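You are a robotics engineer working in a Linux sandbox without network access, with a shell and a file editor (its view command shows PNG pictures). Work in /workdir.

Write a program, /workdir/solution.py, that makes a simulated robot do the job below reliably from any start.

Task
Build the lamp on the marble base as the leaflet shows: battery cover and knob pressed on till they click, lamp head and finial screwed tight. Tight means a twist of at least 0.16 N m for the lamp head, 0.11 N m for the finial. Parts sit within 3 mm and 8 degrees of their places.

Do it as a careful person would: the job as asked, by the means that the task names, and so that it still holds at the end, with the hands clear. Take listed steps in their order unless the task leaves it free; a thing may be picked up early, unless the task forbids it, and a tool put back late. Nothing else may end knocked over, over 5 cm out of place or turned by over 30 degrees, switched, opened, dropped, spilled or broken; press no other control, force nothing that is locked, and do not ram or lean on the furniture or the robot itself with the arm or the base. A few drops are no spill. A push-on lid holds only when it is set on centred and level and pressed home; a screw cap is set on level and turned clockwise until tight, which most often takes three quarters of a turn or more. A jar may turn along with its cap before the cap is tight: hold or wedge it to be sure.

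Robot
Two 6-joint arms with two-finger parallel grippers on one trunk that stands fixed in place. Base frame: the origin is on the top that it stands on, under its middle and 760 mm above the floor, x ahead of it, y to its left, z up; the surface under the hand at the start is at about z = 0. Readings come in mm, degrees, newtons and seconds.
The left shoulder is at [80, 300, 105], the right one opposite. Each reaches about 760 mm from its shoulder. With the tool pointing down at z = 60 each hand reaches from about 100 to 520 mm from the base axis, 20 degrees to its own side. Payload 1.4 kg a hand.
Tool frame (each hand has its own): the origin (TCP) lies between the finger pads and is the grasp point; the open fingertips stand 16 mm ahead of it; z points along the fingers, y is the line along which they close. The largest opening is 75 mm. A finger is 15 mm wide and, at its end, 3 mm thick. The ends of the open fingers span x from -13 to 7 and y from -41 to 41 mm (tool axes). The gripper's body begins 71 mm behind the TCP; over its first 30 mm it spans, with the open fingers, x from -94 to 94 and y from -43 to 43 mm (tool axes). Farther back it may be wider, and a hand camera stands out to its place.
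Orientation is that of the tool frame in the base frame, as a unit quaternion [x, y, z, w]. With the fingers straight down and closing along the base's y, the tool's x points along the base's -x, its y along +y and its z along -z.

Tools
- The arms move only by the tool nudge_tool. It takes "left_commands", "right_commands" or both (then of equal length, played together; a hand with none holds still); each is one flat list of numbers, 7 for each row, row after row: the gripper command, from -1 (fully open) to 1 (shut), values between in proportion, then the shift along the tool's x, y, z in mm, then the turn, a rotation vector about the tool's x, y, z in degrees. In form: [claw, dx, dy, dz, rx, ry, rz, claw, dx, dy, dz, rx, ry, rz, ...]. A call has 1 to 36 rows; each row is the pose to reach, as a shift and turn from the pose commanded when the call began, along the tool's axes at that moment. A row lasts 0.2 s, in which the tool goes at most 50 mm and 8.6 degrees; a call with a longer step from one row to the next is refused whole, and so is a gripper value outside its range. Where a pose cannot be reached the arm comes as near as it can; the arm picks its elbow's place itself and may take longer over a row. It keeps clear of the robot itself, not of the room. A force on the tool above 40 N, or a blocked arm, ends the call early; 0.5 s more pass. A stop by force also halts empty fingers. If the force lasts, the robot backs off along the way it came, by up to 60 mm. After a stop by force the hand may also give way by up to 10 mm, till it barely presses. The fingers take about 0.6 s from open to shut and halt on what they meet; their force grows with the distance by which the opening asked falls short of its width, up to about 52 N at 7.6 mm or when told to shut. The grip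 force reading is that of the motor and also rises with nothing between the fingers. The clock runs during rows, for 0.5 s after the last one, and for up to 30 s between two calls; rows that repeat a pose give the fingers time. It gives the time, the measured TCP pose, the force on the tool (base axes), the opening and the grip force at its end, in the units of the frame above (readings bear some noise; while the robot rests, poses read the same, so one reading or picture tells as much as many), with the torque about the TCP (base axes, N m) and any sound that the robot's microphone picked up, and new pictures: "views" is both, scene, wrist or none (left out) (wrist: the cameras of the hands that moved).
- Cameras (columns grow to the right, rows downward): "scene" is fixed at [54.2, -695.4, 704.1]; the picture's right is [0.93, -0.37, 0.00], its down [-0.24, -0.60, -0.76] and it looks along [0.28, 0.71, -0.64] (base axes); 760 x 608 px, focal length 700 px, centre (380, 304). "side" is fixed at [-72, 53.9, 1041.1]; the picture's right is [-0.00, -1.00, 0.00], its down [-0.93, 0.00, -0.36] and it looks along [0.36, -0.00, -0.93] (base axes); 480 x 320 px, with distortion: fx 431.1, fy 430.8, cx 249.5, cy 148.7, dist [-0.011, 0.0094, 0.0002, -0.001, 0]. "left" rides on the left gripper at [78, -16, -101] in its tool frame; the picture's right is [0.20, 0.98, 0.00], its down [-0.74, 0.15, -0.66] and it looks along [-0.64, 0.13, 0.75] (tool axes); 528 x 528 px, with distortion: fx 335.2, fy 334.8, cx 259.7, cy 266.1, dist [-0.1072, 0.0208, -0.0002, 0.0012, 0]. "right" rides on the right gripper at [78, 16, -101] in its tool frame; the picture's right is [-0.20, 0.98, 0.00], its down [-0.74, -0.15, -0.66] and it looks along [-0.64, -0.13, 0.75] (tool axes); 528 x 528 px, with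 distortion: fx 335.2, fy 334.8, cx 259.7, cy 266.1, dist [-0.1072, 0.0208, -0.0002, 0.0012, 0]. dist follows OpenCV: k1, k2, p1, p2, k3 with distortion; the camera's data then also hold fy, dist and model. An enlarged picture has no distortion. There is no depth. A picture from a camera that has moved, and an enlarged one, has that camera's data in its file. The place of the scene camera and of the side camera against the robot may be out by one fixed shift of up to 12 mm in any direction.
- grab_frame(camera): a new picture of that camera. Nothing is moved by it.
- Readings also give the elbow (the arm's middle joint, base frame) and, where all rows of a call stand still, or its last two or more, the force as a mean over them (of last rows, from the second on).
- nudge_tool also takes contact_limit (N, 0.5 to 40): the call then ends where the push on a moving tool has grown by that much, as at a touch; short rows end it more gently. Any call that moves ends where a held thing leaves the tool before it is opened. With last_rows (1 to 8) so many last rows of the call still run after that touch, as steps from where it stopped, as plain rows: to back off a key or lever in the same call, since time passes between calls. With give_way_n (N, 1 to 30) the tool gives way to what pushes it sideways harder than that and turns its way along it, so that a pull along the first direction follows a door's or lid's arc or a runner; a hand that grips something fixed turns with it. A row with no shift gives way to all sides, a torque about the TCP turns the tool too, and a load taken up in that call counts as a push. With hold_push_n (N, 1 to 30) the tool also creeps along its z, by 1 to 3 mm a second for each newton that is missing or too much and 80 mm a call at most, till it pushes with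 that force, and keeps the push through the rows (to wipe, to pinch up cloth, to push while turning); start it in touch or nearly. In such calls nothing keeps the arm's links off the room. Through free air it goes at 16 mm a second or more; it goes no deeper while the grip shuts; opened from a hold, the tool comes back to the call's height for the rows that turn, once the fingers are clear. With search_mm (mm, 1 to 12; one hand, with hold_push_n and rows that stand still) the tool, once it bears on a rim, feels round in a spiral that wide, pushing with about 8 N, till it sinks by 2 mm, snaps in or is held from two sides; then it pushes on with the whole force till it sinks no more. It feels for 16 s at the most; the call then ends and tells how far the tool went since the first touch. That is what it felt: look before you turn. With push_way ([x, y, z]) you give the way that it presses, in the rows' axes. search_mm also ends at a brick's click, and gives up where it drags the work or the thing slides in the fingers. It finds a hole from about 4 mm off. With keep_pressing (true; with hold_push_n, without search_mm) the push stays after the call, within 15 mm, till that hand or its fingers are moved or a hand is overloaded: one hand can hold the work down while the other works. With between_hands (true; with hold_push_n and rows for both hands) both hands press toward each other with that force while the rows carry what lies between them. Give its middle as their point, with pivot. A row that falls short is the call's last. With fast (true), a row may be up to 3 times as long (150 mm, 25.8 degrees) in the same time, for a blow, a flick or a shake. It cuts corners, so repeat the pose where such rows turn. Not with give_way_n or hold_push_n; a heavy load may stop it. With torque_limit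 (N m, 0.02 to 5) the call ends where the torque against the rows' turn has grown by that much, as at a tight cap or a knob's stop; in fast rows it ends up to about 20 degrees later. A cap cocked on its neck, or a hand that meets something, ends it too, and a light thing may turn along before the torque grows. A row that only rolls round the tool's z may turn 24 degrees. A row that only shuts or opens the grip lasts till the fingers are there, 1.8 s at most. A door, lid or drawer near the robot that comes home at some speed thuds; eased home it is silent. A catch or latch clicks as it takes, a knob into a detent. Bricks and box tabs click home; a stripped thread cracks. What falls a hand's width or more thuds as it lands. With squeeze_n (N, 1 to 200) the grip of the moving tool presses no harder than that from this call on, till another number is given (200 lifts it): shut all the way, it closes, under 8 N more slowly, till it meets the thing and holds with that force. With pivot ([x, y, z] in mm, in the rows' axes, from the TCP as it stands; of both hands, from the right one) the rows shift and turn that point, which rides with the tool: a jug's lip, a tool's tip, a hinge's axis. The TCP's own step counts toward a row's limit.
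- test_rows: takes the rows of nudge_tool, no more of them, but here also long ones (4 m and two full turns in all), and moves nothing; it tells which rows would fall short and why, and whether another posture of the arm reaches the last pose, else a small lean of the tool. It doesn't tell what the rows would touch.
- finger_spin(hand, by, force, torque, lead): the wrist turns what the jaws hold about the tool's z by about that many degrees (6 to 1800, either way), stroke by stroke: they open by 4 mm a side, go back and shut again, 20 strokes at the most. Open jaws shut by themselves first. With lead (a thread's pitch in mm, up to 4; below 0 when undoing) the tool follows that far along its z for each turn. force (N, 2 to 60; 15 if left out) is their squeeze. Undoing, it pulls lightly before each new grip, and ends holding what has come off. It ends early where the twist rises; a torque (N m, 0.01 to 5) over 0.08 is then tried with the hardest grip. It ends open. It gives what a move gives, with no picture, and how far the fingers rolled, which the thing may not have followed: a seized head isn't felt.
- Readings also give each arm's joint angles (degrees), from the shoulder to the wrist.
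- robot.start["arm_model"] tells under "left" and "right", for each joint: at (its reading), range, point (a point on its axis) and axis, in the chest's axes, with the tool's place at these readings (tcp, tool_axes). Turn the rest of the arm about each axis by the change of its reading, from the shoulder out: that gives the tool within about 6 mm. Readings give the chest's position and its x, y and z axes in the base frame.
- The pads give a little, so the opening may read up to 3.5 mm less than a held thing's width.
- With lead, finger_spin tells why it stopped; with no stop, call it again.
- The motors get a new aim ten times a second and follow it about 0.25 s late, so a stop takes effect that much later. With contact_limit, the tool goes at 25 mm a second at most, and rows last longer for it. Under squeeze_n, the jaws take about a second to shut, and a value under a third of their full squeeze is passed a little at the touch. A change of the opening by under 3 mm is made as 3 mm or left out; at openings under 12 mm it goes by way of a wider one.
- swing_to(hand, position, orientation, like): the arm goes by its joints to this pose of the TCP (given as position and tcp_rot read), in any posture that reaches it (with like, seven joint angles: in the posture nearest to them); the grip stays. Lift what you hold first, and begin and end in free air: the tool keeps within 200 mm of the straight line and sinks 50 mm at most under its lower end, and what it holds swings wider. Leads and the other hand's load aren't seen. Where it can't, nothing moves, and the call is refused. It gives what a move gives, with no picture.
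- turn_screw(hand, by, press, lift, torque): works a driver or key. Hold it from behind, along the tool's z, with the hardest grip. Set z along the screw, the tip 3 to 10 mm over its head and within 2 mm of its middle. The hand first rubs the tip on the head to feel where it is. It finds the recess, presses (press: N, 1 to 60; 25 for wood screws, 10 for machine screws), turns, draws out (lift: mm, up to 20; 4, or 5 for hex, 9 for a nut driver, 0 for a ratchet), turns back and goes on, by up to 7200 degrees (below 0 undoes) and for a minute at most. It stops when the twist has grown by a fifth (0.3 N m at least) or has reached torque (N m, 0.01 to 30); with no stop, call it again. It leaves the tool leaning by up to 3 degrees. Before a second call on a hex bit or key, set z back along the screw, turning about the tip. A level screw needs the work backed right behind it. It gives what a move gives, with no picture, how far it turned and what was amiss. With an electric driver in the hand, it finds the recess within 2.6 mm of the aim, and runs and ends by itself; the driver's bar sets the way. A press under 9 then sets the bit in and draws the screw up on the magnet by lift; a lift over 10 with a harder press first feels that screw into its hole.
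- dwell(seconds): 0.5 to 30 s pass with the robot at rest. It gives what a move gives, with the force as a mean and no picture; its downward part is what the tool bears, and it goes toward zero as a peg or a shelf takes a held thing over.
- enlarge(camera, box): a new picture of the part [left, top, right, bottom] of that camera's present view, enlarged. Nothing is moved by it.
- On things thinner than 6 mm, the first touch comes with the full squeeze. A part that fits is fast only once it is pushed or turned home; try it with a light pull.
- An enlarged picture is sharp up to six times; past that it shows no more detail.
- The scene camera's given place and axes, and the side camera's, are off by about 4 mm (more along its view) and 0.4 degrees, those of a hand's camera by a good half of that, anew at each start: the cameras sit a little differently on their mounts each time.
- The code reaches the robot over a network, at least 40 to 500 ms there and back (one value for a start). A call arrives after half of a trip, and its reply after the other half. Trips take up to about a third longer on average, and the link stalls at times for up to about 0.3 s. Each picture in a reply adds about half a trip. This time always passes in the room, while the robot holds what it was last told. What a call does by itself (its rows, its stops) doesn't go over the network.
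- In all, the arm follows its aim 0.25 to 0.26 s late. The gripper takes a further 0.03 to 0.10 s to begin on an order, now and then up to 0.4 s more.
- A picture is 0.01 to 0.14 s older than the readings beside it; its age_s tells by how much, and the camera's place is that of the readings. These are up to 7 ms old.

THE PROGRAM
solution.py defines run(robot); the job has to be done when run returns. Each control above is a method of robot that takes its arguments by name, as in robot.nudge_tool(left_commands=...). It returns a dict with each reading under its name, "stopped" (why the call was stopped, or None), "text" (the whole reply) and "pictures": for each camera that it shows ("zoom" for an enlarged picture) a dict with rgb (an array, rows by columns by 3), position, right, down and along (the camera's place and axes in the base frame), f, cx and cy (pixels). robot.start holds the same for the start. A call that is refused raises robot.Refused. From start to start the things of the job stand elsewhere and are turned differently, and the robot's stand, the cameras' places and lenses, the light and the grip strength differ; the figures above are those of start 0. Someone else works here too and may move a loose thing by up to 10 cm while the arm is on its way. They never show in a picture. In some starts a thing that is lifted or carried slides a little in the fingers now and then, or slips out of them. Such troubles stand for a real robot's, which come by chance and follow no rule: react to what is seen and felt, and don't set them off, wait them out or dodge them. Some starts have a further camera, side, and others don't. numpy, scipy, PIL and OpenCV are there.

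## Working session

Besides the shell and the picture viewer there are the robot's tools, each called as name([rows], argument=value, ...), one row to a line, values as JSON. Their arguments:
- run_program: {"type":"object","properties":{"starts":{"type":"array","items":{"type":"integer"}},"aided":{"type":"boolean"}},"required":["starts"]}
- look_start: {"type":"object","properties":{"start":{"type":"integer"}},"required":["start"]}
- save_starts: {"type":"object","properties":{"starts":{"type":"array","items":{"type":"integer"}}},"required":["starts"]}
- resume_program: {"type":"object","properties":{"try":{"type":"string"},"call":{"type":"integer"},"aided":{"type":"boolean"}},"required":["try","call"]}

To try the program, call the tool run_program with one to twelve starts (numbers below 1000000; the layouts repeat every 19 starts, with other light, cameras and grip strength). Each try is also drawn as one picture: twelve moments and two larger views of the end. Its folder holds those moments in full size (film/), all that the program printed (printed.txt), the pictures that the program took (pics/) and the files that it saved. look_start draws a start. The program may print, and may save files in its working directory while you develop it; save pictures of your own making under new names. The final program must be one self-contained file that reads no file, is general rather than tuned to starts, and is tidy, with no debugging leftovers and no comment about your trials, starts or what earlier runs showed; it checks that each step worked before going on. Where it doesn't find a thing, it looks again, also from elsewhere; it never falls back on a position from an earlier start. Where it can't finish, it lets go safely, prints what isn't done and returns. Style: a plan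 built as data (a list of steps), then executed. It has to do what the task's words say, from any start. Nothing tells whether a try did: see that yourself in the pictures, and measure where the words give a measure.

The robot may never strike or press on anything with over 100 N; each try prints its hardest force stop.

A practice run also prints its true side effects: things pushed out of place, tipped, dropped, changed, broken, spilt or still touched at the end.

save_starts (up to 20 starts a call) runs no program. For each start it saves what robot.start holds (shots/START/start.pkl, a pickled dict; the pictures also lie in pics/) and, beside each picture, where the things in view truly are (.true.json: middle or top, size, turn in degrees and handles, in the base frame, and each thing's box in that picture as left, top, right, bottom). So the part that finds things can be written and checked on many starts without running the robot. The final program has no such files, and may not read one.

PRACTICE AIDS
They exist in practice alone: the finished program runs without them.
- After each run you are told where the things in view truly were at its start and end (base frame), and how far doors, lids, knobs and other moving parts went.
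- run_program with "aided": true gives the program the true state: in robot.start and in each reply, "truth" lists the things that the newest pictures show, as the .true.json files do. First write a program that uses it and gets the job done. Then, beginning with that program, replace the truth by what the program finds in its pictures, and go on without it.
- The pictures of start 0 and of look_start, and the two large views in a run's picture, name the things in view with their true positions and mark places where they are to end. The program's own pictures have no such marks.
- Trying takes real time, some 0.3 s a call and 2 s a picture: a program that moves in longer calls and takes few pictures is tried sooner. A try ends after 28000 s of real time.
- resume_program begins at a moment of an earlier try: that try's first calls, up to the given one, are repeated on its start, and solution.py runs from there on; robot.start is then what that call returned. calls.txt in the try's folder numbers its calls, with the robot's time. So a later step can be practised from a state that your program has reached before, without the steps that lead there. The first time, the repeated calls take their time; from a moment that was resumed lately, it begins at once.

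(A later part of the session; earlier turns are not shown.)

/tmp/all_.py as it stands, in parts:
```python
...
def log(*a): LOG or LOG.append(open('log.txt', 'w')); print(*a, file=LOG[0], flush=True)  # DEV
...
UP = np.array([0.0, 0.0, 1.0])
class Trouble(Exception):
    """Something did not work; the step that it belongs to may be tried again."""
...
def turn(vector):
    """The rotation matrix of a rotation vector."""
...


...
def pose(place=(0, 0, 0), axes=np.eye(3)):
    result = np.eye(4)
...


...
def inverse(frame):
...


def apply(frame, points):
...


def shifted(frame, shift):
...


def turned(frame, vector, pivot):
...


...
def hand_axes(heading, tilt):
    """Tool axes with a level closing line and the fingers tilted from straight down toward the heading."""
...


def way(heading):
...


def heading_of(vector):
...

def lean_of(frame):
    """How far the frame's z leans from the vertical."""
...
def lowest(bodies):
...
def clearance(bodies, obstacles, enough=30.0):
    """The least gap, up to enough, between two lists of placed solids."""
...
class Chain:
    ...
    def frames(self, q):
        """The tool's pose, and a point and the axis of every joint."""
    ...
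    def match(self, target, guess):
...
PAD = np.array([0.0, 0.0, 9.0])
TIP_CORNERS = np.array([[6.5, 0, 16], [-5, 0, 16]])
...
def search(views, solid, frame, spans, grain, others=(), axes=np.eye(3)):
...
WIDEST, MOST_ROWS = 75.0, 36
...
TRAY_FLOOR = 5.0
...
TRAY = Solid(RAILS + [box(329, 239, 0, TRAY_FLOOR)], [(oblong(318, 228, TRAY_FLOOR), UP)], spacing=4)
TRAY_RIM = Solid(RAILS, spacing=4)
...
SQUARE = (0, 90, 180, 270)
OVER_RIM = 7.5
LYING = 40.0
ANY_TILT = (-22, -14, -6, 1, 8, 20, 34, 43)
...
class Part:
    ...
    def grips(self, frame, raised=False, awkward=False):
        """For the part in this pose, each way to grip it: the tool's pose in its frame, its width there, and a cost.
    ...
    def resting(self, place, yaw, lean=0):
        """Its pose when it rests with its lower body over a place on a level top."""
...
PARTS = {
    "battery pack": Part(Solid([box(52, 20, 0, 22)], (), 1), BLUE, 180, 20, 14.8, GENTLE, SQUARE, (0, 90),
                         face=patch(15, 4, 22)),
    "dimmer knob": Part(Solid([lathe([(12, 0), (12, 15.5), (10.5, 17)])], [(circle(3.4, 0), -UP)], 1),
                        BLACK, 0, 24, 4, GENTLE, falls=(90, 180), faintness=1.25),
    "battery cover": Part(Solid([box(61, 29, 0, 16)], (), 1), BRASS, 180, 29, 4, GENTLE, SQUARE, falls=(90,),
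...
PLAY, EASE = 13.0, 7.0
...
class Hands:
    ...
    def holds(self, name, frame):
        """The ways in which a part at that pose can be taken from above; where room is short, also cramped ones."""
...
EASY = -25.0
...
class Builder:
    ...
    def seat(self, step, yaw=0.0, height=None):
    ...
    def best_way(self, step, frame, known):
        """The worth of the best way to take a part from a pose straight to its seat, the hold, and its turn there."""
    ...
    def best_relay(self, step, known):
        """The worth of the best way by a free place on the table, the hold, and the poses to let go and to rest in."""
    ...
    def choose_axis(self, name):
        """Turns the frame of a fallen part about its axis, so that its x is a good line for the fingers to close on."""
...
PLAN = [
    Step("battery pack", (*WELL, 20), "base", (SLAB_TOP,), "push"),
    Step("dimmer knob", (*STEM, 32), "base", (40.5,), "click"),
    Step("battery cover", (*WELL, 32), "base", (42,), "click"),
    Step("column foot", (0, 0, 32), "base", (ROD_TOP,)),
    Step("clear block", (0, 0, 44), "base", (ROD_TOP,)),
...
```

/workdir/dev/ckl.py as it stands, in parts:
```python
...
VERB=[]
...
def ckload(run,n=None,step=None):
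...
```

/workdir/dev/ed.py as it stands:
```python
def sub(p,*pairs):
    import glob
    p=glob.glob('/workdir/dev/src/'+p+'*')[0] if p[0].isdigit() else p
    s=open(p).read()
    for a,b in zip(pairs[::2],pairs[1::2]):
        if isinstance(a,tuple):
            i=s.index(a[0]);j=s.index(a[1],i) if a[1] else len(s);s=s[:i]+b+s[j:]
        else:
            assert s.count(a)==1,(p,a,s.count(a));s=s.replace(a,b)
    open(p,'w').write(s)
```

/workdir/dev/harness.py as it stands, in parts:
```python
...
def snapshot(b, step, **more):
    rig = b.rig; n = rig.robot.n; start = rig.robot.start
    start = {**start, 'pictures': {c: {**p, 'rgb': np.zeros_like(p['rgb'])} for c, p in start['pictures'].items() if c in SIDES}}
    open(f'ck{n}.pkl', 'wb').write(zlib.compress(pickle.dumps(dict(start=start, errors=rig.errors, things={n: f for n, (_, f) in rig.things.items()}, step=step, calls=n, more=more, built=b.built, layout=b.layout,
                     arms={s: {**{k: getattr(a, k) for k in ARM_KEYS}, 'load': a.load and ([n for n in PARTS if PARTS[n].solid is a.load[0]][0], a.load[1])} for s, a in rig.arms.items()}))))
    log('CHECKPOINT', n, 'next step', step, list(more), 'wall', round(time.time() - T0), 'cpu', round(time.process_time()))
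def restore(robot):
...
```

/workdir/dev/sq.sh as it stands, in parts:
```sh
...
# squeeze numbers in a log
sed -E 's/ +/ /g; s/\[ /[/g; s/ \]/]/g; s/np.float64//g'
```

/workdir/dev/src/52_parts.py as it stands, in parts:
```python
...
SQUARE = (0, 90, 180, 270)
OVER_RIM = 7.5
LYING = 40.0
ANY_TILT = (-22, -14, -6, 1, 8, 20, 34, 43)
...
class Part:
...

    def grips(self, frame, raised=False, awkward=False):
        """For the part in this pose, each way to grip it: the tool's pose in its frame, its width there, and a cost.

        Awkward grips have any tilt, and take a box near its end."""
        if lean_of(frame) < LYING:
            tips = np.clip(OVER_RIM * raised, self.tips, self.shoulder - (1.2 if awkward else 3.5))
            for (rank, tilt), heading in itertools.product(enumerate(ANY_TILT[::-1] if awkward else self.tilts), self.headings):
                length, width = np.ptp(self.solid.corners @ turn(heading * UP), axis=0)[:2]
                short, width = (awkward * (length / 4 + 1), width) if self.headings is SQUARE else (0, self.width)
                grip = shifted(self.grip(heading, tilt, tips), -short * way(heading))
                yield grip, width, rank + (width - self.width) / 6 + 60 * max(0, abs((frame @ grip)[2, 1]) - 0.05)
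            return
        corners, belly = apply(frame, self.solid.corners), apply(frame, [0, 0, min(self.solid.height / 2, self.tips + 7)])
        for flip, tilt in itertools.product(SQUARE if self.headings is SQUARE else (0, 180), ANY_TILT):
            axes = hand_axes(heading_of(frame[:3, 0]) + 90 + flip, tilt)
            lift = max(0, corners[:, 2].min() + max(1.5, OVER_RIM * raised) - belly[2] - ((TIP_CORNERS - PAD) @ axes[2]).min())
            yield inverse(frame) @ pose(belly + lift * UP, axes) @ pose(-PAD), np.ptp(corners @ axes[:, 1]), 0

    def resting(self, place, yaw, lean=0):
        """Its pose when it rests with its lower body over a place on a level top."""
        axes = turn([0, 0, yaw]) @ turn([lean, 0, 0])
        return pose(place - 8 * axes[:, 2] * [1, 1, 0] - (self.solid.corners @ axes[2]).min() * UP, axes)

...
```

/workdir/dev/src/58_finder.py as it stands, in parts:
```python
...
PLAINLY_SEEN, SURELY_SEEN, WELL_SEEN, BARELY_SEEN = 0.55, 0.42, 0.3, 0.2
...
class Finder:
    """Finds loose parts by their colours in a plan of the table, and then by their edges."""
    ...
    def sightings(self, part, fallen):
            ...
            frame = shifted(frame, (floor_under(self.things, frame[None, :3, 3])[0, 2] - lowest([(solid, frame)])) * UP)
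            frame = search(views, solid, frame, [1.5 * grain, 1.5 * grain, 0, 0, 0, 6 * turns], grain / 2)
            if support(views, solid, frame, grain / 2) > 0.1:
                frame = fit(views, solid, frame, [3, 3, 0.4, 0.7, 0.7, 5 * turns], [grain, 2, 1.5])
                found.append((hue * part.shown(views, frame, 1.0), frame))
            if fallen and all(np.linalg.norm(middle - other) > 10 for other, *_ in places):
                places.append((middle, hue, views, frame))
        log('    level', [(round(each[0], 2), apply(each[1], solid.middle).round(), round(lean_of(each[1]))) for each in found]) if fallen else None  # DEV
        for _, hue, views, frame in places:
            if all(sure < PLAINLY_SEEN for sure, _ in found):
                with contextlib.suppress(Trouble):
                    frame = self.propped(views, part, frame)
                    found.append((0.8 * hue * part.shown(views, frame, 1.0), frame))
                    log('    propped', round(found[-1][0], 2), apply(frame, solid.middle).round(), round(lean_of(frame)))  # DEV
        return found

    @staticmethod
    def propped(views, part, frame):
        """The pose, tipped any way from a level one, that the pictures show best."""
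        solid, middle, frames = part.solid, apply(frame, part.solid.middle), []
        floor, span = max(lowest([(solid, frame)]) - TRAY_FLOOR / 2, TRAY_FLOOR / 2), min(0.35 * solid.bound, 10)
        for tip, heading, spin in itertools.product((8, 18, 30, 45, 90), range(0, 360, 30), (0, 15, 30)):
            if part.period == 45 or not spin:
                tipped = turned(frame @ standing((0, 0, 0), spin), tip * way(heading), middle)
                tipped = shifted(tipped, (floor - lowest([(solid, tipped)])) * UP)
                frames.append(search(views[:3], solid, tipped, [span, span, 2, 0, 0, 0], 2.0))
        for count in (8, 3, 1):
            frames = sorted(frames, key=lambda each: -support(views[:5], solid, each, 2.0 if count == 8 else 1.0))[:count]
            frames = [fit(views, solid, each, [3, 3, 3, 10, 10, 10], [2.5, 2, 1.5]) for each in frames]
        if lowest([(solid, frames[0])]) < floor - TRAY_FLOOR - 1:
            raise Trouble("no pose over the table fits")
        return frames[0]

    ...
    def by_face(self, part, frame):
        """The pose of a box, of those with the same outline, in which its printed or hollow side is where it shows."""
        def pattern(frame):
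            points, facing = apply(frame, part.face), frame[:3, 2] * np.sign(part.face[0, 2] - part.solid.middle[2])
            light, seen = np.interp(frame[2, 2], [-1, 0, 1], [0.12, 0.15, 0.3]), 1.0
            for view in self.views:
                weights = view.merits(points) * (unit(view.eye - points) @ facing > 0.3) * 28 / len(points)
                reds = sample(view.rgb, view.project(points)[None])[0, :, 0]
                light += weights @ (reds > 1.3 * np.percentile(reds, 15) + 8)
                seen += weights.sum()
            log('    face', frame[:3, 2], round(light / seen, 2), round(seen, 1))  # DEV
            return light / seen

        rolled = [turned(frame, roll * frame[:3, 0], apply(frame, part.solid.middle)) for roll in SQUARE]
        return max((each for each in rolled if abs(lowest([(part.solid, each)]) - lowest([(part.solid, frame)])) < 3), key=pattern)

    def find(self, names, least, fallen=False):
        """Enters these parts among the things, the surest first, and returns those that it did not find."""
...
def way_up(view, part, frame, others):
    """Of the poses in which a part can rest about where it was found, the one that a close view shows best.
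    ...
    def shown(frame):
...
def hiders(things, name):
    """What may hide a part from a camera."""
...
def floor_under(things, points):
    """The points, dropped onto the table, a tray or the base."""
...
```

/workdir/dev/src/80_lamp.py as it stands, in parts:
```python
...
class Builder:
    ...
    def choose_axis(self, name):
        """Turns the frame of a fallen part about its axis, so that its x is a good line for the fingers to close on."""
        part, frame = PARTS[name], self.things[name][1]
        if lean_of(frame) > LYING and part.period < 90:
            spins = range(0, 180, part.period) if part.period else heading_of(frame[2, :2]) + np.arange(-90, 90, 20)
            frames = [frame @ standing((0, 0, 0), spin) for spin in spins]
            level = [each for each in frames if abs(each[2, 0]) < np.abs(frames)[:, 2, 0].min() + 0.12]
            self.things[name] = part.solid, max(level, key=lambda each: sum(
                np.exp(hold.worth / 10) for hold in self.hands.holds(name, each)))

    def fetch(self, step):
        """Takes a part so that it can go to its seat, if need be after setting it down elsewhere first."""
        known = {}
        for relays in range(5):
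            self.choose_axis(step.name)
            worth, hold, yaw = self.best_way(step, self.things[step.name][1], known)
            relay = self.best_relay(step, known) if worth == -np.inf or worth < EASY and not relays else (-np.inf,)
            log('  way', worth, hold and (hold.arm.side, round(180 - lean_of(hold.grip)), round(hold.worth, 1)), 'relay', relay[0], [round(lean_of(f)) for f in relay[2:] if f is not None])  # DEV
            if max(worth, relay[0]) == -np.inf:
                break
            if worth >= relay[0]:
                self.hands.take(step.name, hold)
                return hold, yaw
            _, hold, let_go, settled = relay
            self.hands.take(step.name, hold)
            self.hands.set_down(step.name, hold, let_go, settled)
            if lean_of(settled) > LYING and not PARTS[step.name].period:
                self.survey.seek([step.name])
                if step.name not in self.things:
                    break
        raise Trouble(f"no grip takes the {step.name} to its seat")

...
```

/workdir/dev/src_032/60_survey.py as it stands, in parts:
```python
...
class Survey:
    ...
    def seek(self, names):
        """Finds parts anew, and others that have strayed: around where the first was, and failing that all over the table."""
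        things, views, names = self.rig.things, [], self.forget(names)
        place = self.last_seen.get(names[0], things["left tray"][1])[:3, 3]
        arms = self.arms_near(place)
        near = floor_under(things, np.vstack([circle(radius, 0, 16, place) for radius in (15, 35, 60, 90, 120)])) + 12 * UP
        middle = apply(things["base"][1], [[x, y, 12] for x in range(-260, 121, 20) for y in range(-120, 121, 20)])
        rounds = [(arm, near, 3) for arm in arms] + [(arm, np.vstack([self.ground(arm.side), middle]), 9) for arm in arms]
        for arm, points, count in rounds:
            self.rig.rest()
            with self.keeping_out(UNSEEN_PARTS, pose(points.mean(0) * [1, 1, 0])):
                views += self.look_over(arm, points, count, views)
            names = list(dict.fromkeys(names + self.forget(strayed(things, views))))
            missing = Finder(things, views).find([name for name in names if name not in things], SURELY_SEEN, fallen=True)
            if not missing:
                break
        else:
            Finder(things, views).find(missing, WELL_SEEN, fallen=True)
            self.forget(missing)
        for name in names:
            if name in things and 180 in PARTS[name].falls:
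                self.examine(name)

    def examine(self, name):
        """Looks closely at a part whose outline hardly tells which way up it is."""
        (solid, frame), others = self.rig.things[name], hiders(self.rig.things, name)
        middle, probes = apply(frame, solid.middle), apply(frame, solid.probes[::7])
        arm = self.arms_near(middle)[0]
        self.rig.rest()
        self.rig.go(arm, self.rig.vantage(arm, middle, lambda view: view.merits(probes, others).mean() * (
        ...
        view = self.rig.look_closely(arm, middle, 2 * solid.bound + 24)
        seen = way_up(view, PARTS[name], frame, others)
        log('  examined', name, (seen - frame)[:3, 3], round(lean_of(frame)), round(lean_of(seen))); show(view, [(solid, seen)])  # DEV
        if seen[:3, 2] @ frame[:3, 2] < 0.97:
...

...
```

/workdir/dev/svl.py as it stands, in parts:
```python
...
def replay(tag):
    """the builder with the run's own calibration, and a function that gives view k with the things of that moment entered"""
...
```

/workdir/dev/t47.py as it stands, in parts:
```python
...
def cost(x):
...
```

View /tmp/m.png

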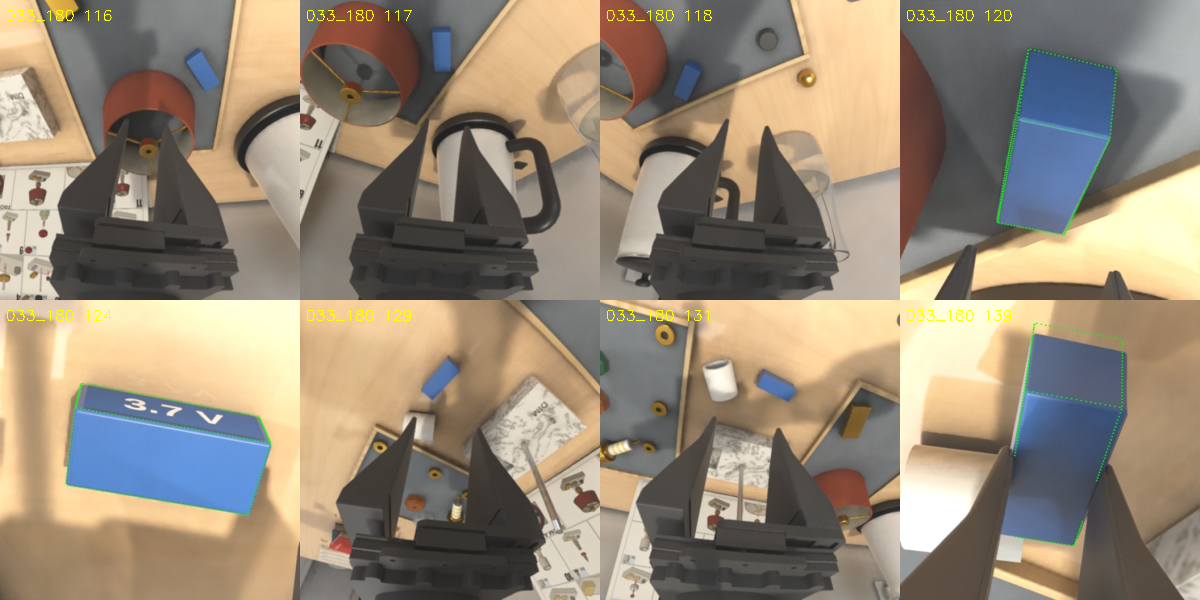

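```bash
cd /workdir/dev; python3 - <<'EOF'
import json,glob,collections
c=collections.Counter()
for f in glob.glob('/workdir/shots/*/pics/000_scene.true.json'):
    for t in json.load(open(f))['things']:
        if t.get('tilt'):c[t['name'],t['tilt']]+=1
print(c)
EOF
cd ../runs; F='^ +(send|follow|tap|settle|review|fingers|swing|weight|landed)|^cover'
awk '/^DROP dimmer/{p=1} /^STEP lamp head/{p=0} p' 033_start171/log.txt | grep -vE "$F" | sed 's/np.float64//g; s/array//g' | cut -c1-150 | head -14
echo; awk '/^DROP amber/{p=1} /^HELD/{if(p)exit} p' 033_start172/log.txt | grep -vE "$F" | sed 's/np.float64//g; s/array//g'| cut -c1-120 | tr '\n' '|' | sed 's/|  picture/ p/g' | tr '|' '\n'
echo; awk '/^DROP column foot/{n++} n==2' 033_start180/log.txt | grep -vE "$F" | sed 's/np.float64//g; s/array//g'| cut -c1-120 | tr '\n' '|' | sed 's/|  picture/ p/g' | tr '|' '\n' | head -18
echo; awk '/^DROP battery/{n++} n==2' 033_start174/log.txt | grep -vE "$F" | sed 's/np.float64//g; s/array//g'| cut -c1-120 | tr '\n' '|' | sed 's/|  picture/ p/g' | tr '|' '\n' | head -34
```

```text
Counter({('lamp head', 102): 18, ('red bead', 3): 1, ('battery pack', 90): 1, ('lamp head', 96): 1})
DROP dimmer knob [246. 399.  69.] call 156 wall 1180
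  picture 58 left
  picture 59 left
  picture 60 left
    level [((0.77), ([243., 399.,  12.]), 90), ((0.66), ([242., 399.,  12.]), 90), ((0.78), ([243., 399.,  12.]), 90), ((0.24), ([410., 359.,  17.]), 
  found dimmer knob [234.3  398.79  12.06] 90 90 0.78
  picture 61 left
  ways up [(0.92, 88), (0.91, 88), (0.53, 3), (0.52, 92), (0.52, 92), (0.23, 178), (0.17, 91), (0.16, 90), (0.16, 88), (0.15, 88), (0.13, 91), (0.1, 8
  examined dimmer knob [ 0.72 -0.08 -0.36] 90 88
BELIEF dimmer knob True [243. 399.  12.] 90 TRUE ([235.0, 400.0, 12.0], 90, [-5.0, 29.0])
  way -inf None relay -inf []
TROUBLE no grip takes the dimmer knob to its seat ['    return b.fetch(step)', '  File "solution.py", line 2009, in fetch']
  picture 62 left
  picture 63 left

DROP amber block [408. -84.  91.] call 91 wall 916 p 40 right p 41 right p 42 right
    level [((0.54), ([411., -86.,  17.]), 1), ((0.06), ([365., -91.,  17.]), 0), ((0.05), ([442., -51.,  12.]), 0)]
    propped 0.52 [410. -85.  19.] 10
    propped 0.07 [442. -49.  20.] 48
  found amber block [410.82 -85.56   5.35] -9 1 0.54
BELIEF amber block True [411. -86.  17.] 1 TRUE ([417.0, -81.0, 20.0], 10, [3.0, 37.0])
  way -13.45179971846343 ('right', 36, (-7.4)) relay -inf [] p 43 right p 44 right
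    locate amber block [-0.53 -1.17  1.25] [0.   0.   0.59] support 0.26 0.11 p 45 right
    locate amber block [-0.25 -0.23 -0.57] [0.   0.   1.74] support 0.28 0.15 p 46 right
    inspect amber block [-1.31  0.05  0.37] [-0.26 -1.28 -0.05] held y 0.17 support 0.27
TROUBLE the amber block is not in the fingers as it should be ['    self.inspect(hold.arm, name)', '  File "solution.py" p 47 right p 48 right p 49 right
    level [((0.52), ([412., -87.,  18.]), 1)]
    propped 0.5 [410. -87.  21.] 10
  found amber block [411.86 -87.21   5.64] -8 1 0.52
BELIEF amber block True [412. -87.  18.] 1 TRUE ([418.0, -82.0, 20.0], 10, [3.0, 37.0])
  way -12.620113312644293 ('right', 40, (-6.6)) relay -inf [] p 50 right p 51 right
    locate amber block [-0.1   0.63  1.26] [ 0.    0.   -1.69] support 0.17 0.17
TROUBLE the amber block is not where it was ['    tool = self.locate(arm, name, 7) @ hold.grip', '  File "solution.py",  p 52 right p 53 right p 54 right
    level [((0.46), ([411., -87.,  17.]), 1), ((0.09), ([ 426., -128.,   17.]), 0)]
    propped 0.43 [409. -87.  21.] 10
    propped 0.1 [ 425. -129.   23.] 42
  found amber block [411.37 -87.19   5.44] -7 1 0.46
BELIEF amber block True [411. -87.  17.] 1 TRUE ([418.0, -82.0, 20.0], 10, [3.0, 37.0])
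  way -18.663850363285224 ('left', 28, (-13.5)) relay -inf [] p 55 left p 56 left
    locate amber block [-0.74 -1.34  2.13] [0.   0.   1.55] support 0.23 0.14
TROUBLE the amber block is not where it was ['    tool = self.locate(arm, name, 7) @ hold.grip', '  File "solution.py",  p 57 right p 58 right p 59 right
    level [((0.5), ([411., -88.,  17.]), 1), ((0.06), ([438., -48.,  12.]), 0)]
    propped 0.51 [410. -87.  21.] 11
  found amber block [409.85 -84.91   8.82] -5 11 0.51
BELIEF amber block True [410. -87.  21.] 11 TRUE ([418.0, -82.0, 20.0], 10, [3.0, 37.0])
  way -15.999466140292629 ('right', 40, (-10.0)) relay -inf [] p 60 right p 61 right
    locate amber block [-1.35  1.14  1.33] [-0.    0.    0.07] support 0.62 0.19 p 62 right
    locate amber block [-0.37  0.51 -1.13] [-0.    0.    0.69] support 0.65 0.24 p 63 right
    inspect amber block [-1.63 -0.79 -0.08] [ 1.18 -0.29  0.13] held y -0.23 support 0.66

DROP column foot [ 304. -219.   75.] call 200 wall 1279 p 70 right p 71 right p 72 right
    level [((0.68), ([ 304., -218.,   11.]), 1), ((0.67), ([ 304., -218.,   11.]), 1), ((0.2), ([ 471., -109.,   11.]), 
  found column foot [ 303.87 -218.07    5.06] 0 1 0.68
BELIEF column foot True [ 304. -218.   11.] 1 TRUE ([301.0, -221.0, 14.0], 9, [5.0, 24.0])
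  way -10.740732566003604 ('right', 40, (-4.8)) relay -inf [] p 73 right p 74 right
    locate column foot [0.91 2.86 1.38] [-0.  0.  0.] support 0.24 0.16
TROUBLE the column foot is not where it was ['    tool = self.locate(arm, name, 7) @ hold.grip', '  File "solution.py",  p 75 right p 76 right p 77 right
    level [((0.65), ([ 304., -218.,   11.]), 0), ((0.29), ([ 470., -102.,   11.]), 0), ((0.17), ([327., -25.,  11.]), 0)
  found column foot [ 303.74 -217.56    5.34] 0 0 0.65
BELIEF column foot True [ 304. -218.   11.] 0 TRUE ([301.0, -221.0, 14.0], 9, [5.0, 24.0])
  way -11.33838599691329 ('left', 40, (-7.0)) relay -inf [] p 78 left p 79 left
    locate column foot [-0.22 -1.82  0.59] [-0. -0. -0.] support 0.28 0.29
TROUBLE the column foot is not where it was ['    tool = self.locate(arm, name, 7) @ hold.grip', '  File "solution.py",  p 80 right p 81 right p 82 right
    level [((0.53), ([ 303., -218.,   11.]), 1), ((0.19), ([442., -45.,  11.]), 0), ((0.19), ([239., -39.,  11.]), 0), (
    propped 0.6 [ 303. -218.   16.] 10
  found column foot [ 302.77 -219.05    9.8 ] -1 10 0.6
BELIEF column foot True [ 303. -218.   16.] 10 TRUE ([301.0, -221.0, 14.0], 9, [5.0, 24.0])
  way -14.090872356501125 ('right', 40, (-8.2)) relay -inf [] p 83 right p 84 right

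DROP battery pack [277.  20.  88.] call 236 wall 1447 p 80 left p 81 left p 82 left
    level [((0.66), ([221.,  46.,  11.]), 1), ((0.78), ([221.,  45.,  10.]), 90)]
    face [ 0.41 -0.91  0.01] 0.15 1.0
    face [ 0.01 -0.   -1.  ] 0.12 1.0
    face [-0.41  0.91 -0.01] 0.42 18.2
    face [-0.01  0.    1.  ] 0.0 72.1
  found battery pack [225.13  35.34  10.14] 25 90 0.78
BELIEF battery pack True [221.  45.  10.] 90 TRUE ([216.0, 41.0, 10.0], 90, [0.0, 20.0])
  way -inf ('left', 90, (-6.8)) relay -24.4629299327268 [24, 0] p 83 left p 84 left
    locate battery pack [ 1.24 -2.73 -0.41] [-0.    0.    0.27] support 0.61 0.31 p 85 left
    locate battery pack [ 1.97 -0.59  0.81] [0.   0.   0.57] support 0.69 0.42 p 86 left
    inspect battery pack [-0.61 -0.01 -0.03] [ 0.27  0.34 -0.37] held y 1.14 support 0.24
TROUBLE the battery pack is not in the fingers as it should be ['    self.inspect(hold.arm, name)', '  File "solution.py p 87 left p 88 left p 89 left
    level [((0.63), ([228.,  33.,  11.]), 0), ((0.68), ([229.,  32.,  10.]), 90)]
    face [ 0.42 -0.91 -0.  ] 0.15 1.0
    face [-0.  0. -1.] 0.12 1.0
    face [-0.42  0.91  0.  ] 0.36 56.7
    face [ 0. -0.  1.] 0.0 84.8
  found battery pack [233.19  22.53   9.53] 25 90 0.68
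BELIEF battery pack True [229.  32.  10.] 90 TRUE ([224.0, 28.0, 10.0], 90, [0.0, 20.0])
  way -inf ('left', 90, (-6.8)) relay -24.44249667197953 [24, 0] p 90 left p 91 left
    locate battery pack [ 1.51 -2.9   0.3 ] [0.   0.   0.01] support 0.58 0.32 p 92 left
    locate battery pack [ 1.09 -1.17  0.67] [0.   0.   0.39] support 0.75 0.41 p 93 left
    inspect battery pack [1.11 0.29 0.06] [-0.27  0.94  0.06] held y 0.25 support 0.75
  way -15.799054906274614 ('left', 15, (-6.1)) relay -inf [] p 94 left p 95 left
    locate battery pack [-7.01  2.22 -1.18] [ 0.  -0.  -0.1] support 0.78 0.48 p 96 left
    locate battery pack [ 0.82 -0.24  0.99] [-0.    0.   -0.03] support 0.63 0.38 p 97 left
    inspect battery pack [-0.24  1.47  0.2 ] [ 0.35 -0.49  0.77] held y 0.46 support 0.67
HELD battery pack picture 97 [248.  38.  51.] 0 TRUE ([242.0, 37.0, 51.0], 0)
STEP finial
  way -13.322533619406867 ('left', 47, (-5.3)) relay -inf [] p 98 left p 99 left
    locate finial [3.24 0.73 0.12] [-0.  0. -0.] support 0.58 0.15 p 100 left
    locate finial [0.46 1.29 1.02] [-0.  0.  0.] support 0.66 0.4 p 101 left
    inspect finial [-0.64 -0.49  0.21] [-0.07  1.37  0.07] held y 0.61 support 0.62
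```

```bash
cd /workdir/dev; cat > p_.py <<'EOF'
from ed import sub
sub('58',
("        for _, hue, views, frame in places:\n", "    @staticmethod\n    def propped"),
'''        for middle, hue, views, frame in places:
            best, level = max(found, key=lambda each: each[0], default=(0, frame))
            here = best > SURELY_SEEN and np.linalg.norm(apply(level, solid.middle) - middle) < 10
            if here or best < PLAINLY_SEEN:
                with contextlib.suppress(Trouble):
                    frame = self.propped(views, part, level if here else frame)
                    found.append(((0.93 if here else 0.8) * hue * part.shown(views, frame, 1.0), frame))
                    log('    propped', round(found[-1][0], 2), apply(frame, solid.middle).round(), round(lean_of(frame)))  # DEV
        return found

''',
'''        if lowest([(solid, frames[0])]) < floor - TRAY_FLOOR - 1:
            raise Trouble("no pose over the table fits")''',
'''        if lowest([(solid, frames[0])]) < floor - TRAY_FLOOR - 1 or frames[0][2, :3] @ frame[2, :3] > np.cos(np.radians(4)):
            raise Trouble("no tipped pose over the table fits")''',
'''        rolled = [turned(frame, roll * frame[:3, 0], apply(frame, part.solid.middle)) for roll in SQUARE]
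        return max((each for each in rolled if abs(lowest([(part.solid, each)]) - lowest([(part.solid, frame)])) < 3), key=pattern)''',
'''        rolled = [turned(frame, roll * frame[:3, 0], apply(frame, part.solid.middle)) for roll in SQUARE]
        return max(rolled, key=lambda each: pattern(each) - 0.04 * abs(each[:3, 1] @ frame[:3, 2] * (part.solid.height - part.width)))''')
sub('52',
"OVER_RIM = 7.5", "OVER_RIM = 12.5",
("        Awkward grips have any tilt", "    def resting"),
'''        Raised grips keep over a tray's rim. Awkward ones have any tilt, take a box near its end and a lying part by its ends."""
        if lean_of(frame) < LYING:
            tips = np.clip((OVER_RIM - frame[2, 3]) * raised, self.tips, self.shoulder - (1.2 if awkward else 3.5))
            for (rank, tilt), heading in itertools.product(enumerate(ANY_TILT[::-1] if awkward else self.tilts), self.headings):
                length, width = np.ptp(self.solid.corners @ turn(heading * UP), axis=0)[:2]
                short, width = (awkward * (length / 4 + 1), width) if self.headings is SQUARE else (0, self.width)
                grip = shifted(self.grip(heading, tilt, tips), -short * way(heading))
                yield grip, width, rank + (width - self.width) / 6 + 60 * max(0, abs((frame @ grip)[2, 1]) - 0.05)
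            return
        belly = apply(frame, [0, 0, min(self.solid.height / 2, self.tips + 7)])
        corners = apply(frame, self.solid.corners) - belly
        for flip, tilt in itertools.product(SQUARE if self.headings is SQUARE or awkward else (0, 180), ANY_TILT):
            axes = hand_axes(heading_of(frame[:3, 0]) + 90 + flip, tilt)
            lift = max(0, max(corners[:, 2].min() + 1.5, OVER_RIM * raised - belly[2]) - ((TIP_CORNERS - PAD) @ axes[2]).min())
            near, far = np.percentile(corners @ axes[:, 1], [0, 100])
            if far - near + PLAY < WIDEST:
                yield inverse(frame) @ pose(belly + lift * UP, axes) @ pose([0, (near + far) / 2, 0] - PAD), far - near, 0

    def is_puzzling(self, frame):
        """Whether, after a fall to this pose, its outline hardly tells which way up it is."""
        return 180 in self.falls or self.face is not None and lean_of(frame) > LYING

''')
sub('60',
'''            if name in things and 180 in PARTS[name].falls:
                self.examine(name)

    def examine(self, name):
        """Looks closely at a part whose outline hardly tells which way up it is."""
        (solid, frame), others = self.rig.things[name], hiders(self.rig.things, name)''',
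'''            if name in things and PARTS[name].is_puzzling(things[name][1]):
                self.examine(name, views)

    def examine(self, name, views):
        """Looks closely, as nearly along its axis as can be, which way up a part is."""
        part, (solid, frame), others = PARTS[name], self.rig.things[name], hiders(self.rig.things, name)''',
'''        seen = way_up(view, PARTS[name], frame, others)
''','''        if part.face is None:
            seen = way_up(view, part, frame, others)
        else:
            seen = Finder(self.rig.things, views + [view]).by_face(part, frame)
''')
sub('80',
'''            if lean_of(settled) > LYING and not PARTS[step.name].period:
''','''            if lean_of(hold.origin if PARTS[step.name].period else settled) > LYING:
''')
EOF
python3 p_.py; grep -n "^PAD\|^TIP_CORNERS" src/*.py; grep -n -A12 "def merits" src/30_view.py
cat > t89.py <<'EOF'
# all drops of run 033 through the finder again
from svl import *
import re,sys
for s in sys.argv[1:]:
    b,at=replay(s);L=open(f'/workdir/runs/{s.replace("_","_start")}/log.txt').read().split('CHECKPOINT')[1].splitlines();pics=[];last=None
    for l in L:
        if l.startswith('cover') and last is not None:pics=[];last=None
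        if l.startswith('cover') and not pics:pics=[None]
        if l.startswith('  picture') and pics and last is None:pics.append(int(l.split()[1]))
        if l.startswith('  found'):last=pics[1:]
        if l.startswith('BELIEF'):
            name=re.match(r'BELIEF (.*) (True|False)',l)[1];V=[at(k) for k in last];t=time.time();b.things.pop(name,None)
            f=Finder(b.things,V);f.find([name],.42,True)
            if name not in b.things:print(s,name,last,'NOT FOUND');continue
            F=b.things[name][1];tr=re.search(r'\], (\d+), \[',l);tr=tr and int(tr[1]);a=lean_of(F)
            bad=tr is not None and (min(abs(a-tr),abs(180-a-tr)) if PARTS[name].width in(24,32,38) and name!='dimmer knob' or 'block' in name else abs(a-tr))>3.5
            print(s,name,last[0],round(a),tr,'BAD' if bad else '',[(round(float(x[0]),2),round(lean_of(x[2]))) for x in sorted(f.seen,key=lambda x:-x[0])[:2]],round(time.time()-t),flush=True)
EOF
(python3 t89.py 033_171 033_172 033_174 033_177 > a.txt 2>&1 &  python3 t89.py 033_179 033_180 033_183 033_185 > b.txt 2>&1; wait); cat a.txt b.txt | sed 's/033_//'
```

```text
src/25_hand.py:5:PAD = np.array([0.0, 0.0, 9.0])
src/25_hand.py:6:TIP_CORNERS = np.array([[6.5, 0, 16], [-5, 0, 16]])
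54:    def merits(self, points, others=()):
55-        """From 0 to 1, how well the view shows each of these points on the table: near, from above and not hidden."""
56-        rays = self.eye - points
57-        distance = np.linalg.norm(rays, axis=1)
58-        steep = np.clip(rays[:, 2] / distance / 0.85, 0, 1) ** 3
59-        return self.sees(points, others, 6) * steep * np.minimum(280 / distance, 1) ** 2
60-
61-    def slopes(self, pixels, blur):
62-        """The gradients of the three tones at a table of pixel positions, scaled so that a step reads its height."""
63-        blur = 0.8 * 1.4 ** max(0, round(np.log(blur / 0.8) / np.log(1.4)))
64-        size, border = np.array(self.rgb.shape[1::-1]), 4 * blur + 3
65-        left, top = np.clip(pixels.min((0, 1)) - border, 0, size - 2).astype(int)
66-        right, bottom = np.clip(pixels.max((0, 1)) + border, 2, size).astype(int)
171 clear block 40 0 0  [(0.8, 0), (0.38, 0)] 26
171 clear block 47 0 0  [(0.8, 0), (0.24, 0)] 26
171 dimmer knob 58 90 90  [(0.78, 90), (0.77, 90)] 9
171 dimmer knob 62 90 90  [(0.85, 90), (0.8, 90)] 9
171 lamp head 70 102 102  [(0.79, 102), (0.79, 102)] 21
171 lamp head 77 101 102  [(0.77, 101), (0.76, 101)] 20
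171 first ring 95 0 0  [(0.78, 0), (0.75, 6)] 9
171 first ring 102 0 None  [(0.7, 0), (0.39, 89)] 9
172 amber block 40 10 10  [(0.6, 10), (0.54, 1)] 20
172 amber block 47 10 10  [(0.59, 10), (0.52, 1)] 20
172 amber block 52 10 10  [(0.51, 10), (0.46, 1)] 40
172 amber block 57 11 10  [(0.6, 11), (0.5, 1)] 21
172 amber block 64 34 34  [(0.5, 34), (0.25, 0)] 57
172 battery cover 75 1 0  [(0.67, 1), (0.67, 1)] 8
172 battery cover 82 1 0  [(0.66, 1), (0.66, 1)] 7
172 diffuser tube 97 0 0  [(0.84, 0), (0.7, 0)] 13
172 diffuser tube 104 0 0  [(0.78, 0), (0.62, 0)] 12
172 red bead 115 22 22  [(0.76, 22), (0.5, 0)] 6
172 red bead 122 39 39  [(0.48, 39), (0.33, 0)] 5
172 red bead 125 141 39  [(0.49, 141), (0.42, 90)] 5
172 column foot 142 30 30  [(0.55, 30), (0.27, 0)] 12
172 column foot [149, 150, 151] NOT FOUND
174 green block 40 18 162  [(0.7, 18), (0.44, 0)] 10
174 green block 47 0 180  [(0.65, 0)] 15
174 battery pack 58 1 0  [(0.78, 1), (0.78, 1)] 5
174 battery pack 63 1 0  [(0.77, 1), (0.68, 90)] 2
174 battery pack 69 91 90  [(0.74, 89), (0.63, 1)] 6
174 battery pack 80 90 90  [(0.78, 90), (0.66, 1)] 5
174 battery pack 87 90 90  [(0.68, 90), (0.63, 0)] 5
174 second ring 106 0 0  [(0.75, 0), (0.71, 6)] 10
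174 second ring 113 0 0  [(0.73, 0), (0.69, 6)] 10
177 column foot 40 0 0  [(0.84, 0), (0.33, 0)] 6
177 column foot 47 0 0  [(0.82, 0), (0.36, 0)] 6
177 red bead 58 0 0  [(0.64, 0), (0.35, 90)] 5
177 red bead 65 1 180  [(0.69, 1), (0.35, 90)] 5
177 lamp head 82 102 102  [(0.74, 102), (0.74, 102)] 19
177 lamp head 89 102 102  [(0.71, 102), (0.71, 102)] 21
177 dimmer knob 100 174 0 BAD [(0.58, 174), (0.55, 180)] 10
177 dimmer knob 108 180 0 BAD [(0.52, 180), (0.51, 0)] 9
177 clear block 120 0 0  [(0.85, 0), (0.31, 0)] 22
177 clear block 127 0 0  [(0.78, 0), (0.33, 0)] 24
179 clear block 40 46 33 BAD [(0.54, 37), (0.52, 46)] 50
179 clear block 47 1 180  [(0.71, 1), (0.31, 0)] 26
179 battery cover 58 1 0  [(0.69, 1), (0.69, 1)] 7
179 battery cover 65 1 0  [(0.6, 1), (0.6, 1)] 8
179 third ring 80 21 162  [(0.58, 21), (0.48, 0)] 9
179 third ring 87 26 24  [(0.61, 26), (0.45, 0)] 8
180 amber block 40 0 0  [(0.67, 0)] 20
180 amber block 45 0 0  [(0.63, 0)] 19
180 amber block 52 0 0  [(0.67, 0)] 21
180 column foot 63 20 20  [(0.68, 20), (0.5, 0)] 5
180 column foot 70 10 9  [(0.72, 10), (0.68, 1)] 5
180 column foot 75 10 9  [(0.69, 10), (0.65, 0)] 5
180 column foot 80 10 9  [(0.69, 10), (0.53, 1)] 6
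180 diffuser tube 91 90 90  [(0.57, 90), (0.54, 90)] 8
180 diffuser tube 98 89 90  [(0.72, 89), (0.72, 90)] 12
180 battery pack 109 18 16  [(0.64, 18), (0.44, 0)] 6
180 battery pack 116 90 90  [(0.77, 90), (0.77, 90)] 5
180 battery pack 129 179 180  [(0.62, 1), (0.4, 90)] 6
180 lampshade 144 0 0  [(0.68, 0)] 19
180 lampshade 151 3 3  [(0.54, 3)] 29
183 green block 40 32 31  [(0.53, 32), (0.32, 0)] 25
183 green block 47 48 47  [(0.46, 48), (0.27, 0)] 30
183 dimmer knob 58 180 180  [(0.92, 180), (0.79, 0)] 10
183 dimmer knob 76 0 0  [(0.75, 0), (0.68, 4)] 7
183 dimmer knob 84 0 0  [(0.75, 0), (0.6, 180)] 8
183 lamp head 96 102 102  [(0.76, 102), (0.76, 102)] 21
183 lamp head 103 101 102  [(0.75, 101), (0.68, 101)] 16
183 red bead 114 0 0  [(0.45, 0), (0.34, 90)] 5
183 red bead 121 0 0  [(0.66, 0), (0.29, 90)] 5
183 battery cover 132 1 0  [(0.69, 1), (0.69, 1)] 8
183 battery cover 139 19 18  [(0.57, 19), (0.38, 0)] 8
185 column foot 40 0 0  [(0.82, 0), (0.17, 0)] 5
185 column foot [47, 48, 49] NOT FOUND
185 first ring 58 0 0  [(0.69, 0), (0.65, 6)] 9
185 first ring 65 0 0  [(0.73, 0), (0.68, 13)] 7
185 battery pack 76 0 0  [(0.72, 0), (0.52, 90)] 6
185 battery pack 83 1 0  [(0.75, 1), (0.57, 90)] 6
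185 clear block 94 0 0  [(0.79, 0), (0.41, 0)] 22
185 clear block 101 46 46  [(0.69, 46), (0.44, 0)] 25
```

```bash
cd /workdir/dev; sed -i 's/(0.93 if here else 0.8)/(0.91 if here else 0.8)/' src/58_finder.py; cat > t90.py <<'EOF'
from svl import *
VERB.append(1)
for s,ks in(('033_172',(149,150,151)),('033_185',(47,48,49))):
    b,at=replay(s);V=[at(k) for k in ks];print('column foot' in b.things);f=Finder(b.things,V);f.find(['column foot'],.42,True)
VERB.clear()
def tr(s,ks,k):
    b,at=replay(s);V=[at(j) for j in ks];st=PLAN[k];Finder(b.things,V).find([st.name],.42,True);b.choose_axis(st.name);F=b.things[st.name][1];kn={}
    for a in b.rig.arms.values():a.q=a.rest
    H=b.hands.holds(st.name,F);print(st.name,round(lean_of(F)),[(h.arm.side,round(h.worth),round(h.width),round(180-lean_of(F@h.grip))) for h in H][:8],b.best_way(st,F,kn)[0],b.best_relay(st,kn)[0]);return b,F
tr('033_171',(58,59,60),1)
b,F=tr('033_172',(122,123,124),10);print(F,b.things['lamp head'][1])
EOF
python3 t90.py | sed 's/np.float64//g; s/array//g'; grep -A7 "picture 47 " ../runs/033_start185/log.txt | cut -c1-150 | grep -v send;  grep -A22 "picture 49 " ../runs/033_start185/log.txt | cut -c1-190 | grep -v review
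```

```text
False
    level [((0.71), ([267., -80.,  11.]), 0), ((0.71), ([267., -80.,  11.]), 0), ((0.26), ([ 403., -194.,   11.]), 0), ((0.14), ([193.,  64.,   6.]), 0), ((0.21), ([198.,  58.,   6.]), 0), ((0.18), ([184.,  82.,   6.]), 0)]
False
    level [((0.72), ([ 352., -229.,   11.]), 0), ((0.2), ([ 567., -300.,   11.]), 0), ((0.21), ([ 553., -300.,   11.]), 0), ((0.16), ([ 402., -416.,    6.]), 0), ((0.15), ([ 424., -440.,    6.]), 0), ((0.09), ([ 367., -186.,   11.]), 0)]
    propped 0.6 [ 353. -229.    9.] 7
dimmer knob 90 [('left', -14, 24, 1), ('left', -15, 24, 8), ('left', -18, 24, 1), ('left', -19, 24, 8)] -inf -108.71047002321339
red bead 39 [] -inf -inf
[[   0.75    0.21    0.63  453.7 ]
 [  -0.23    0.97   -0.05 -208.72]
 [  -0.62   -0.11    0.78    6.86]
 [   0.      0.      0.      1.  ]] [[  -0.98    0.03    0.18  395.22]
 [   0.18    0.19    0.97 -207.19]
 [  -0.      0.98   -0.19   27.6 ]
 [   0.      0.      0.      1.  ]]
  picture 47 right
     follow short [-0.04  0.23  0.29  0.12 -0.17  0.14] ways [ 1.  1. -1.  1.  1. -1.] weight 0.0
  picture 48 right
     follow short [-0.08 -0.11 -0.2  -0.16 -0.07 -0.11] ways [ 1.  1.  1.  1.  1. -1.] weight 0.0
  picture 49 right
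    review clear block 0.04
  picture 49 right
    level [(np.float64(0.73), array([ 352., -229.,   11.]), 0), (np.float64(0.72), array([ 352., -229.,   11.]), 0), (np.float64(0.2), array([ 567., -300.,   11.]), 0), (np.float64(0.16), ar
    level [(np.float64(0.66), array([ 405., -316.,   19.]), 0), (np.float64(0.21), array([ 559., -189.,   18.]), 0), (np.float64(0.31), array([428., -24.,  45.]), 0), (np.float64(0.24), arra
    level [(np.float64(0.48), array([ 361., -187.,   15.]), 1), (np.float64(0.1), array([ 349., -225.,   15.]), 0), (np.float64(0.1), array([ 347., -233.,   15.]), 0), (np.float64(0.05), arr
    propped 0.43 [ 359. -188.   17.] 11
    propped 0.11 [ 343. -228.   18.] 40
    propped 0.08 [ 392. -178.   16.] 55
    propped 0.06 [ 324. -175.   23.] 88
  found column foot [ 351.95 -228.97    4.99] 0 0 0.73
  found clear block [ 404.89 -316.13    5.64] -12 0 0.66
  found green block [ 360.6  -187.3     4.87] 16 1 0.48
BELIEF column foot True [ 352. -229.   11.] 0 TRUE ([351.0, -228.0, 11.0], 0, [5.0, 17.0])
  way -9.470760615760595 ('right', 40, np.float64(-4.8)) relay -inf []
   send right 18 386.3 [ 347.76 -232.23   61.28] lag [-0.38 -1.11  1.09 -0.91 -0.89  0.75] F [2.5, 0.8, 1.4] 67.7  
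     follow short [ 0.11  0.32  0.02 -0.06  0.14 -0.09] ways [-1. -1.  1. -1. -1.  1.] weight 0.0
  picture 50 right
  picture 51 right
    locate column foot [0.08 0.41 1.18] [ 0. -0.  0.] support 0.75 0.19
     settle miss [ 0.24 -0.44  2.86  0.22 -0.3  -0.15]
```

```bash
cd /workdir/dev; cat > p_.py <<'EOF'
from ed import sub
sub('52',
"LYING = 40.0","TIPPED, LYING = 15.0, 40.0",
("    def grips(self", "    def is_puzzling"),
'''    def grips(self, frame, raised, awkward):
        """For the part in this pose, each way to grip it: the tool's pose in its frame, its width there, and a cost.

        Raised grips keep over a tray's rim. Awkward ones have any tilt, take a box near its end and a lying part by its ends."""
        if lean_of(frame) < LYING:
            yield from self.standing_grips(frame, OVER_RIM * raised, awkward)
        if lean_of(frame) >= (TIPPED if awkward else LYING):
            yield from self.lying_grips(frame, OVER_RIM * raised, awkward)

    def standing_grips(self, frame, floor, awkward):
        tips = np.clip(floor - max(frame[2, 3], 0), self.tips, self.shoulder - (1.2 if awkward else 3.5))
        for (rank, tilt), heading in itertools.product(enumerate(ANY_TILT[::-1] if awkward else self.tilts), self.headings):
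            length, width = np.ptp(self.solid.corners @ turn(heading * UP), axis=0)[:2]
            short, width = (awkward * (length / 4 + 1), width) if self.headings is SQUARE else (0, self.width)
            grip = shifted(self.grip(heading, tilt, tips), -short * way(heading))
            yield grip, width, rank + (width - self.width) / 6 + 60 * max(0, abs((frame @ grip)[2, 1]) - 0.05)

    def lying_grips(self, frame, floor, awkward):
        belly = apply(frame, [0, 0, min(self.solid.height / 2, self.tips + 7)])
        corners = apply(frame, self.solid.corners) - belly
        for flip, tilt in itertools.product(SQUARE if self.headings is SQUARE or awkward else (0, 180), ANY_TILT):
            axes = hand_axes(heading_of(frame[:3, 0]) + 90 + flip, tilt)
            lift = max(0, max(corners[:, 2].min() + 1.5, floor - belly[2]) - ((TIP_CORNERS - PAD) @ axes[2]).min())
            near, far = np.percentile(corners @ axes[:, 1], [0, 100])
            if far - near + PLAY < WIDEST:
                yield inverse(frame) @ pose(belly + lift * UP, axes) @ pose([0, (near + far) / 2, 0] - PAD), far - near, 0

''')
sub('80',"        if lean_of(frame) > LYING and part.period < 90:","        if lean_of(frame) > TIPPED and part.period < 90:")
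EOF
python3 p_.py; python3 t90.py | sed 's/np.float64//g; s/array//g' | tail -10 | head -2; cat t48.py; grep -n "lean_of(frame) > 20" src/*.py
```

```text
    propped 0.6 [ 353. -229.    9.] 7
dimmer knob 90 [('left', -14, 24, 1), ('left', -15, 24, 8), ('left', -18, 24, 1), ('left', -19, 24, 8)] -inf -108.71047002321339
from ckl import *
import sys
for run in sorted(d.split('/')[-1] for d in glob.glob('/workdir/runs/02[03]_*'))[int(sys.argv[1])::2]:
    b=ckload(run,step=0);T=b.things;out=run[-3:]
    for step in PLAN:
        known={};name=step.name
        if name in T:
          for _ in range(3):
            w=b.best_way(step,T[name][1],known)[0];r=b.best_relay(step,known) if w<(EASY if _==0 else -1e9) else [-np.inf]
            if r[0]<=w:out+=' %.0f'%-w;break
            out+=' r%.0f'%-r[0];T[name]=PARTS[name].solid,r[3]
        T[name]=PARTS[name].solid,b.seat(step)
    print(out,flush=True)
src/58_finder.py:75:            views, turns = self.best_views(middle, 10), bool(part.period or lean_of(frame) > 20)
src/70_hands.py:81:        yaw = float(part.period > 0 or lean_of(frame) > 20)
```

```bash
cd /workdir/dev; sed -i 's/lean_of(frame) > 20/lean_of(frame) > TIPPED/' src/58_finder.py src/70_hands.py; python3 t90.py | sed 's/np.float64//g; s/array//g' | grep "^red bead"; cat > t91.py <<'EOF'
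# feasibility of fallen parts; rolling ones roll on till they meet something or for up to 150 mm
from ckl import *
import sys
RUNS=sorted(d.split('/')[-1] for d in glob.glob('/workdir/runs/028_*')+glob.glob('/workdir/runs/032_*'))
def case(n):
    rng=np.random.default_rng(n);b=ckload(RUNS[n%24],step=0);T=b.things;k=int(rng.choice([0,1,1,2,3,4,5,6,8,9,10,10,11,11,12,12,13,14,14]));step=PLAN[k];P=PARTS[step.name]
    for s in PLAN[:k]:T[s.name]=PARTS[s.name].solid,b.seat(s)
    p0=T.pop(step.name)[1][:3,3];p1=b.seat(step)[:3,3]
    obs=[(TRAY_RIM if so is TRAY else so,F) for so,F in T.values()]
    def at(p):return P.resting(floor_under(T,p[None])[0],yaw,lean)
    def ok(p):return clearance([(P.solid,shifted(at(p),.6*UP))],obs)>.2
    for _ in range(200):
        lean=rng.choice(P.leans+P.falls);yaw=rng.uniform(0,360);p=p0+(p1-p0)*rng.uniform(0,.6)+rng.normal(0,20,3)
        if ok(p):break
    if lean==90 and not P.period:
        d=way(yaw)*rng.choice([-2,2])
        for _ in range(rng.integers(0,75)):
            if not ok(p+d):break
            p=p+d
    T[step.name]=P.solid,at(p);return b,step,lean
def go(b,step):
    T=b.things;known={};name=step.name;out=''
    for _ in range(5):
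        b.choose_axis(name);w=b.best_way(step,T[name][1],known)[0];r=b.best_relay(step,known) if w<(EASY if _==0 else -1e9) else [-np.inf]
        if r[0]<=w:return out+' %.0f'%-w
        out+=' r%.0f'%-r[0];T[name]=PARTS[name].solid,r[3]
    return out+' inf loop'
if __name__=='__main__':
    t=time.time()
    for n in range(int(sys.argv[1]),9999,2):
        b,step,lean=case(n);F=b.things[step.name][1];print(n,step.name,lean,F[:3,3].round(),apply(inverse(b.things['base'][1]),F[:3,3]).round()[:2],go(b,step),flush=True)
        if time.time()-t>int(sys.argv[2]):break
EOF
(python3 t91.py 0 500 > a.txt 2>&1 &  python3 t91.py 1 500 > b.txt 2>&1; wait); cat a.txt b.txt | wc -l; grep -h -E "inf|Err" a.txt b.txt
```

```text
red bead 39 [('right', -26, 32, 34), ('right', -33, 32, 43), ('right', -34, 30, 22), ('right', -34, 30, 14), ('right', -34, 30, 6), ('right', -34, 30, 1), ('right', -32, 32, 34), ('right', -35, 32, 43)] -32.179016371515004 -inf
Still running in the background as job /tmp/bash_jobs.1000/e67b18c2f44c (pid 21101).
```

```bash
cd /workdir/dev; sleep 30; cat a.txt b.txt | wc -l; grep -h -E "inf|Err" a.txt b.txt; tail -qn2 a.txt b.txt; pgrep -f t91
```

```text
78
106 red bead 90 [ 346. -133.   21.] [ -90. -155.]  10
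108 battery pack 90 [289. 337.  15.] [-96. 302.]  r22 15
43 third ring 90 [ 293. -423.   12.] [-100. -376.]  9
45 finial 124 [309.  29.  24.] [-68. 125.]  r22 14
21113
```

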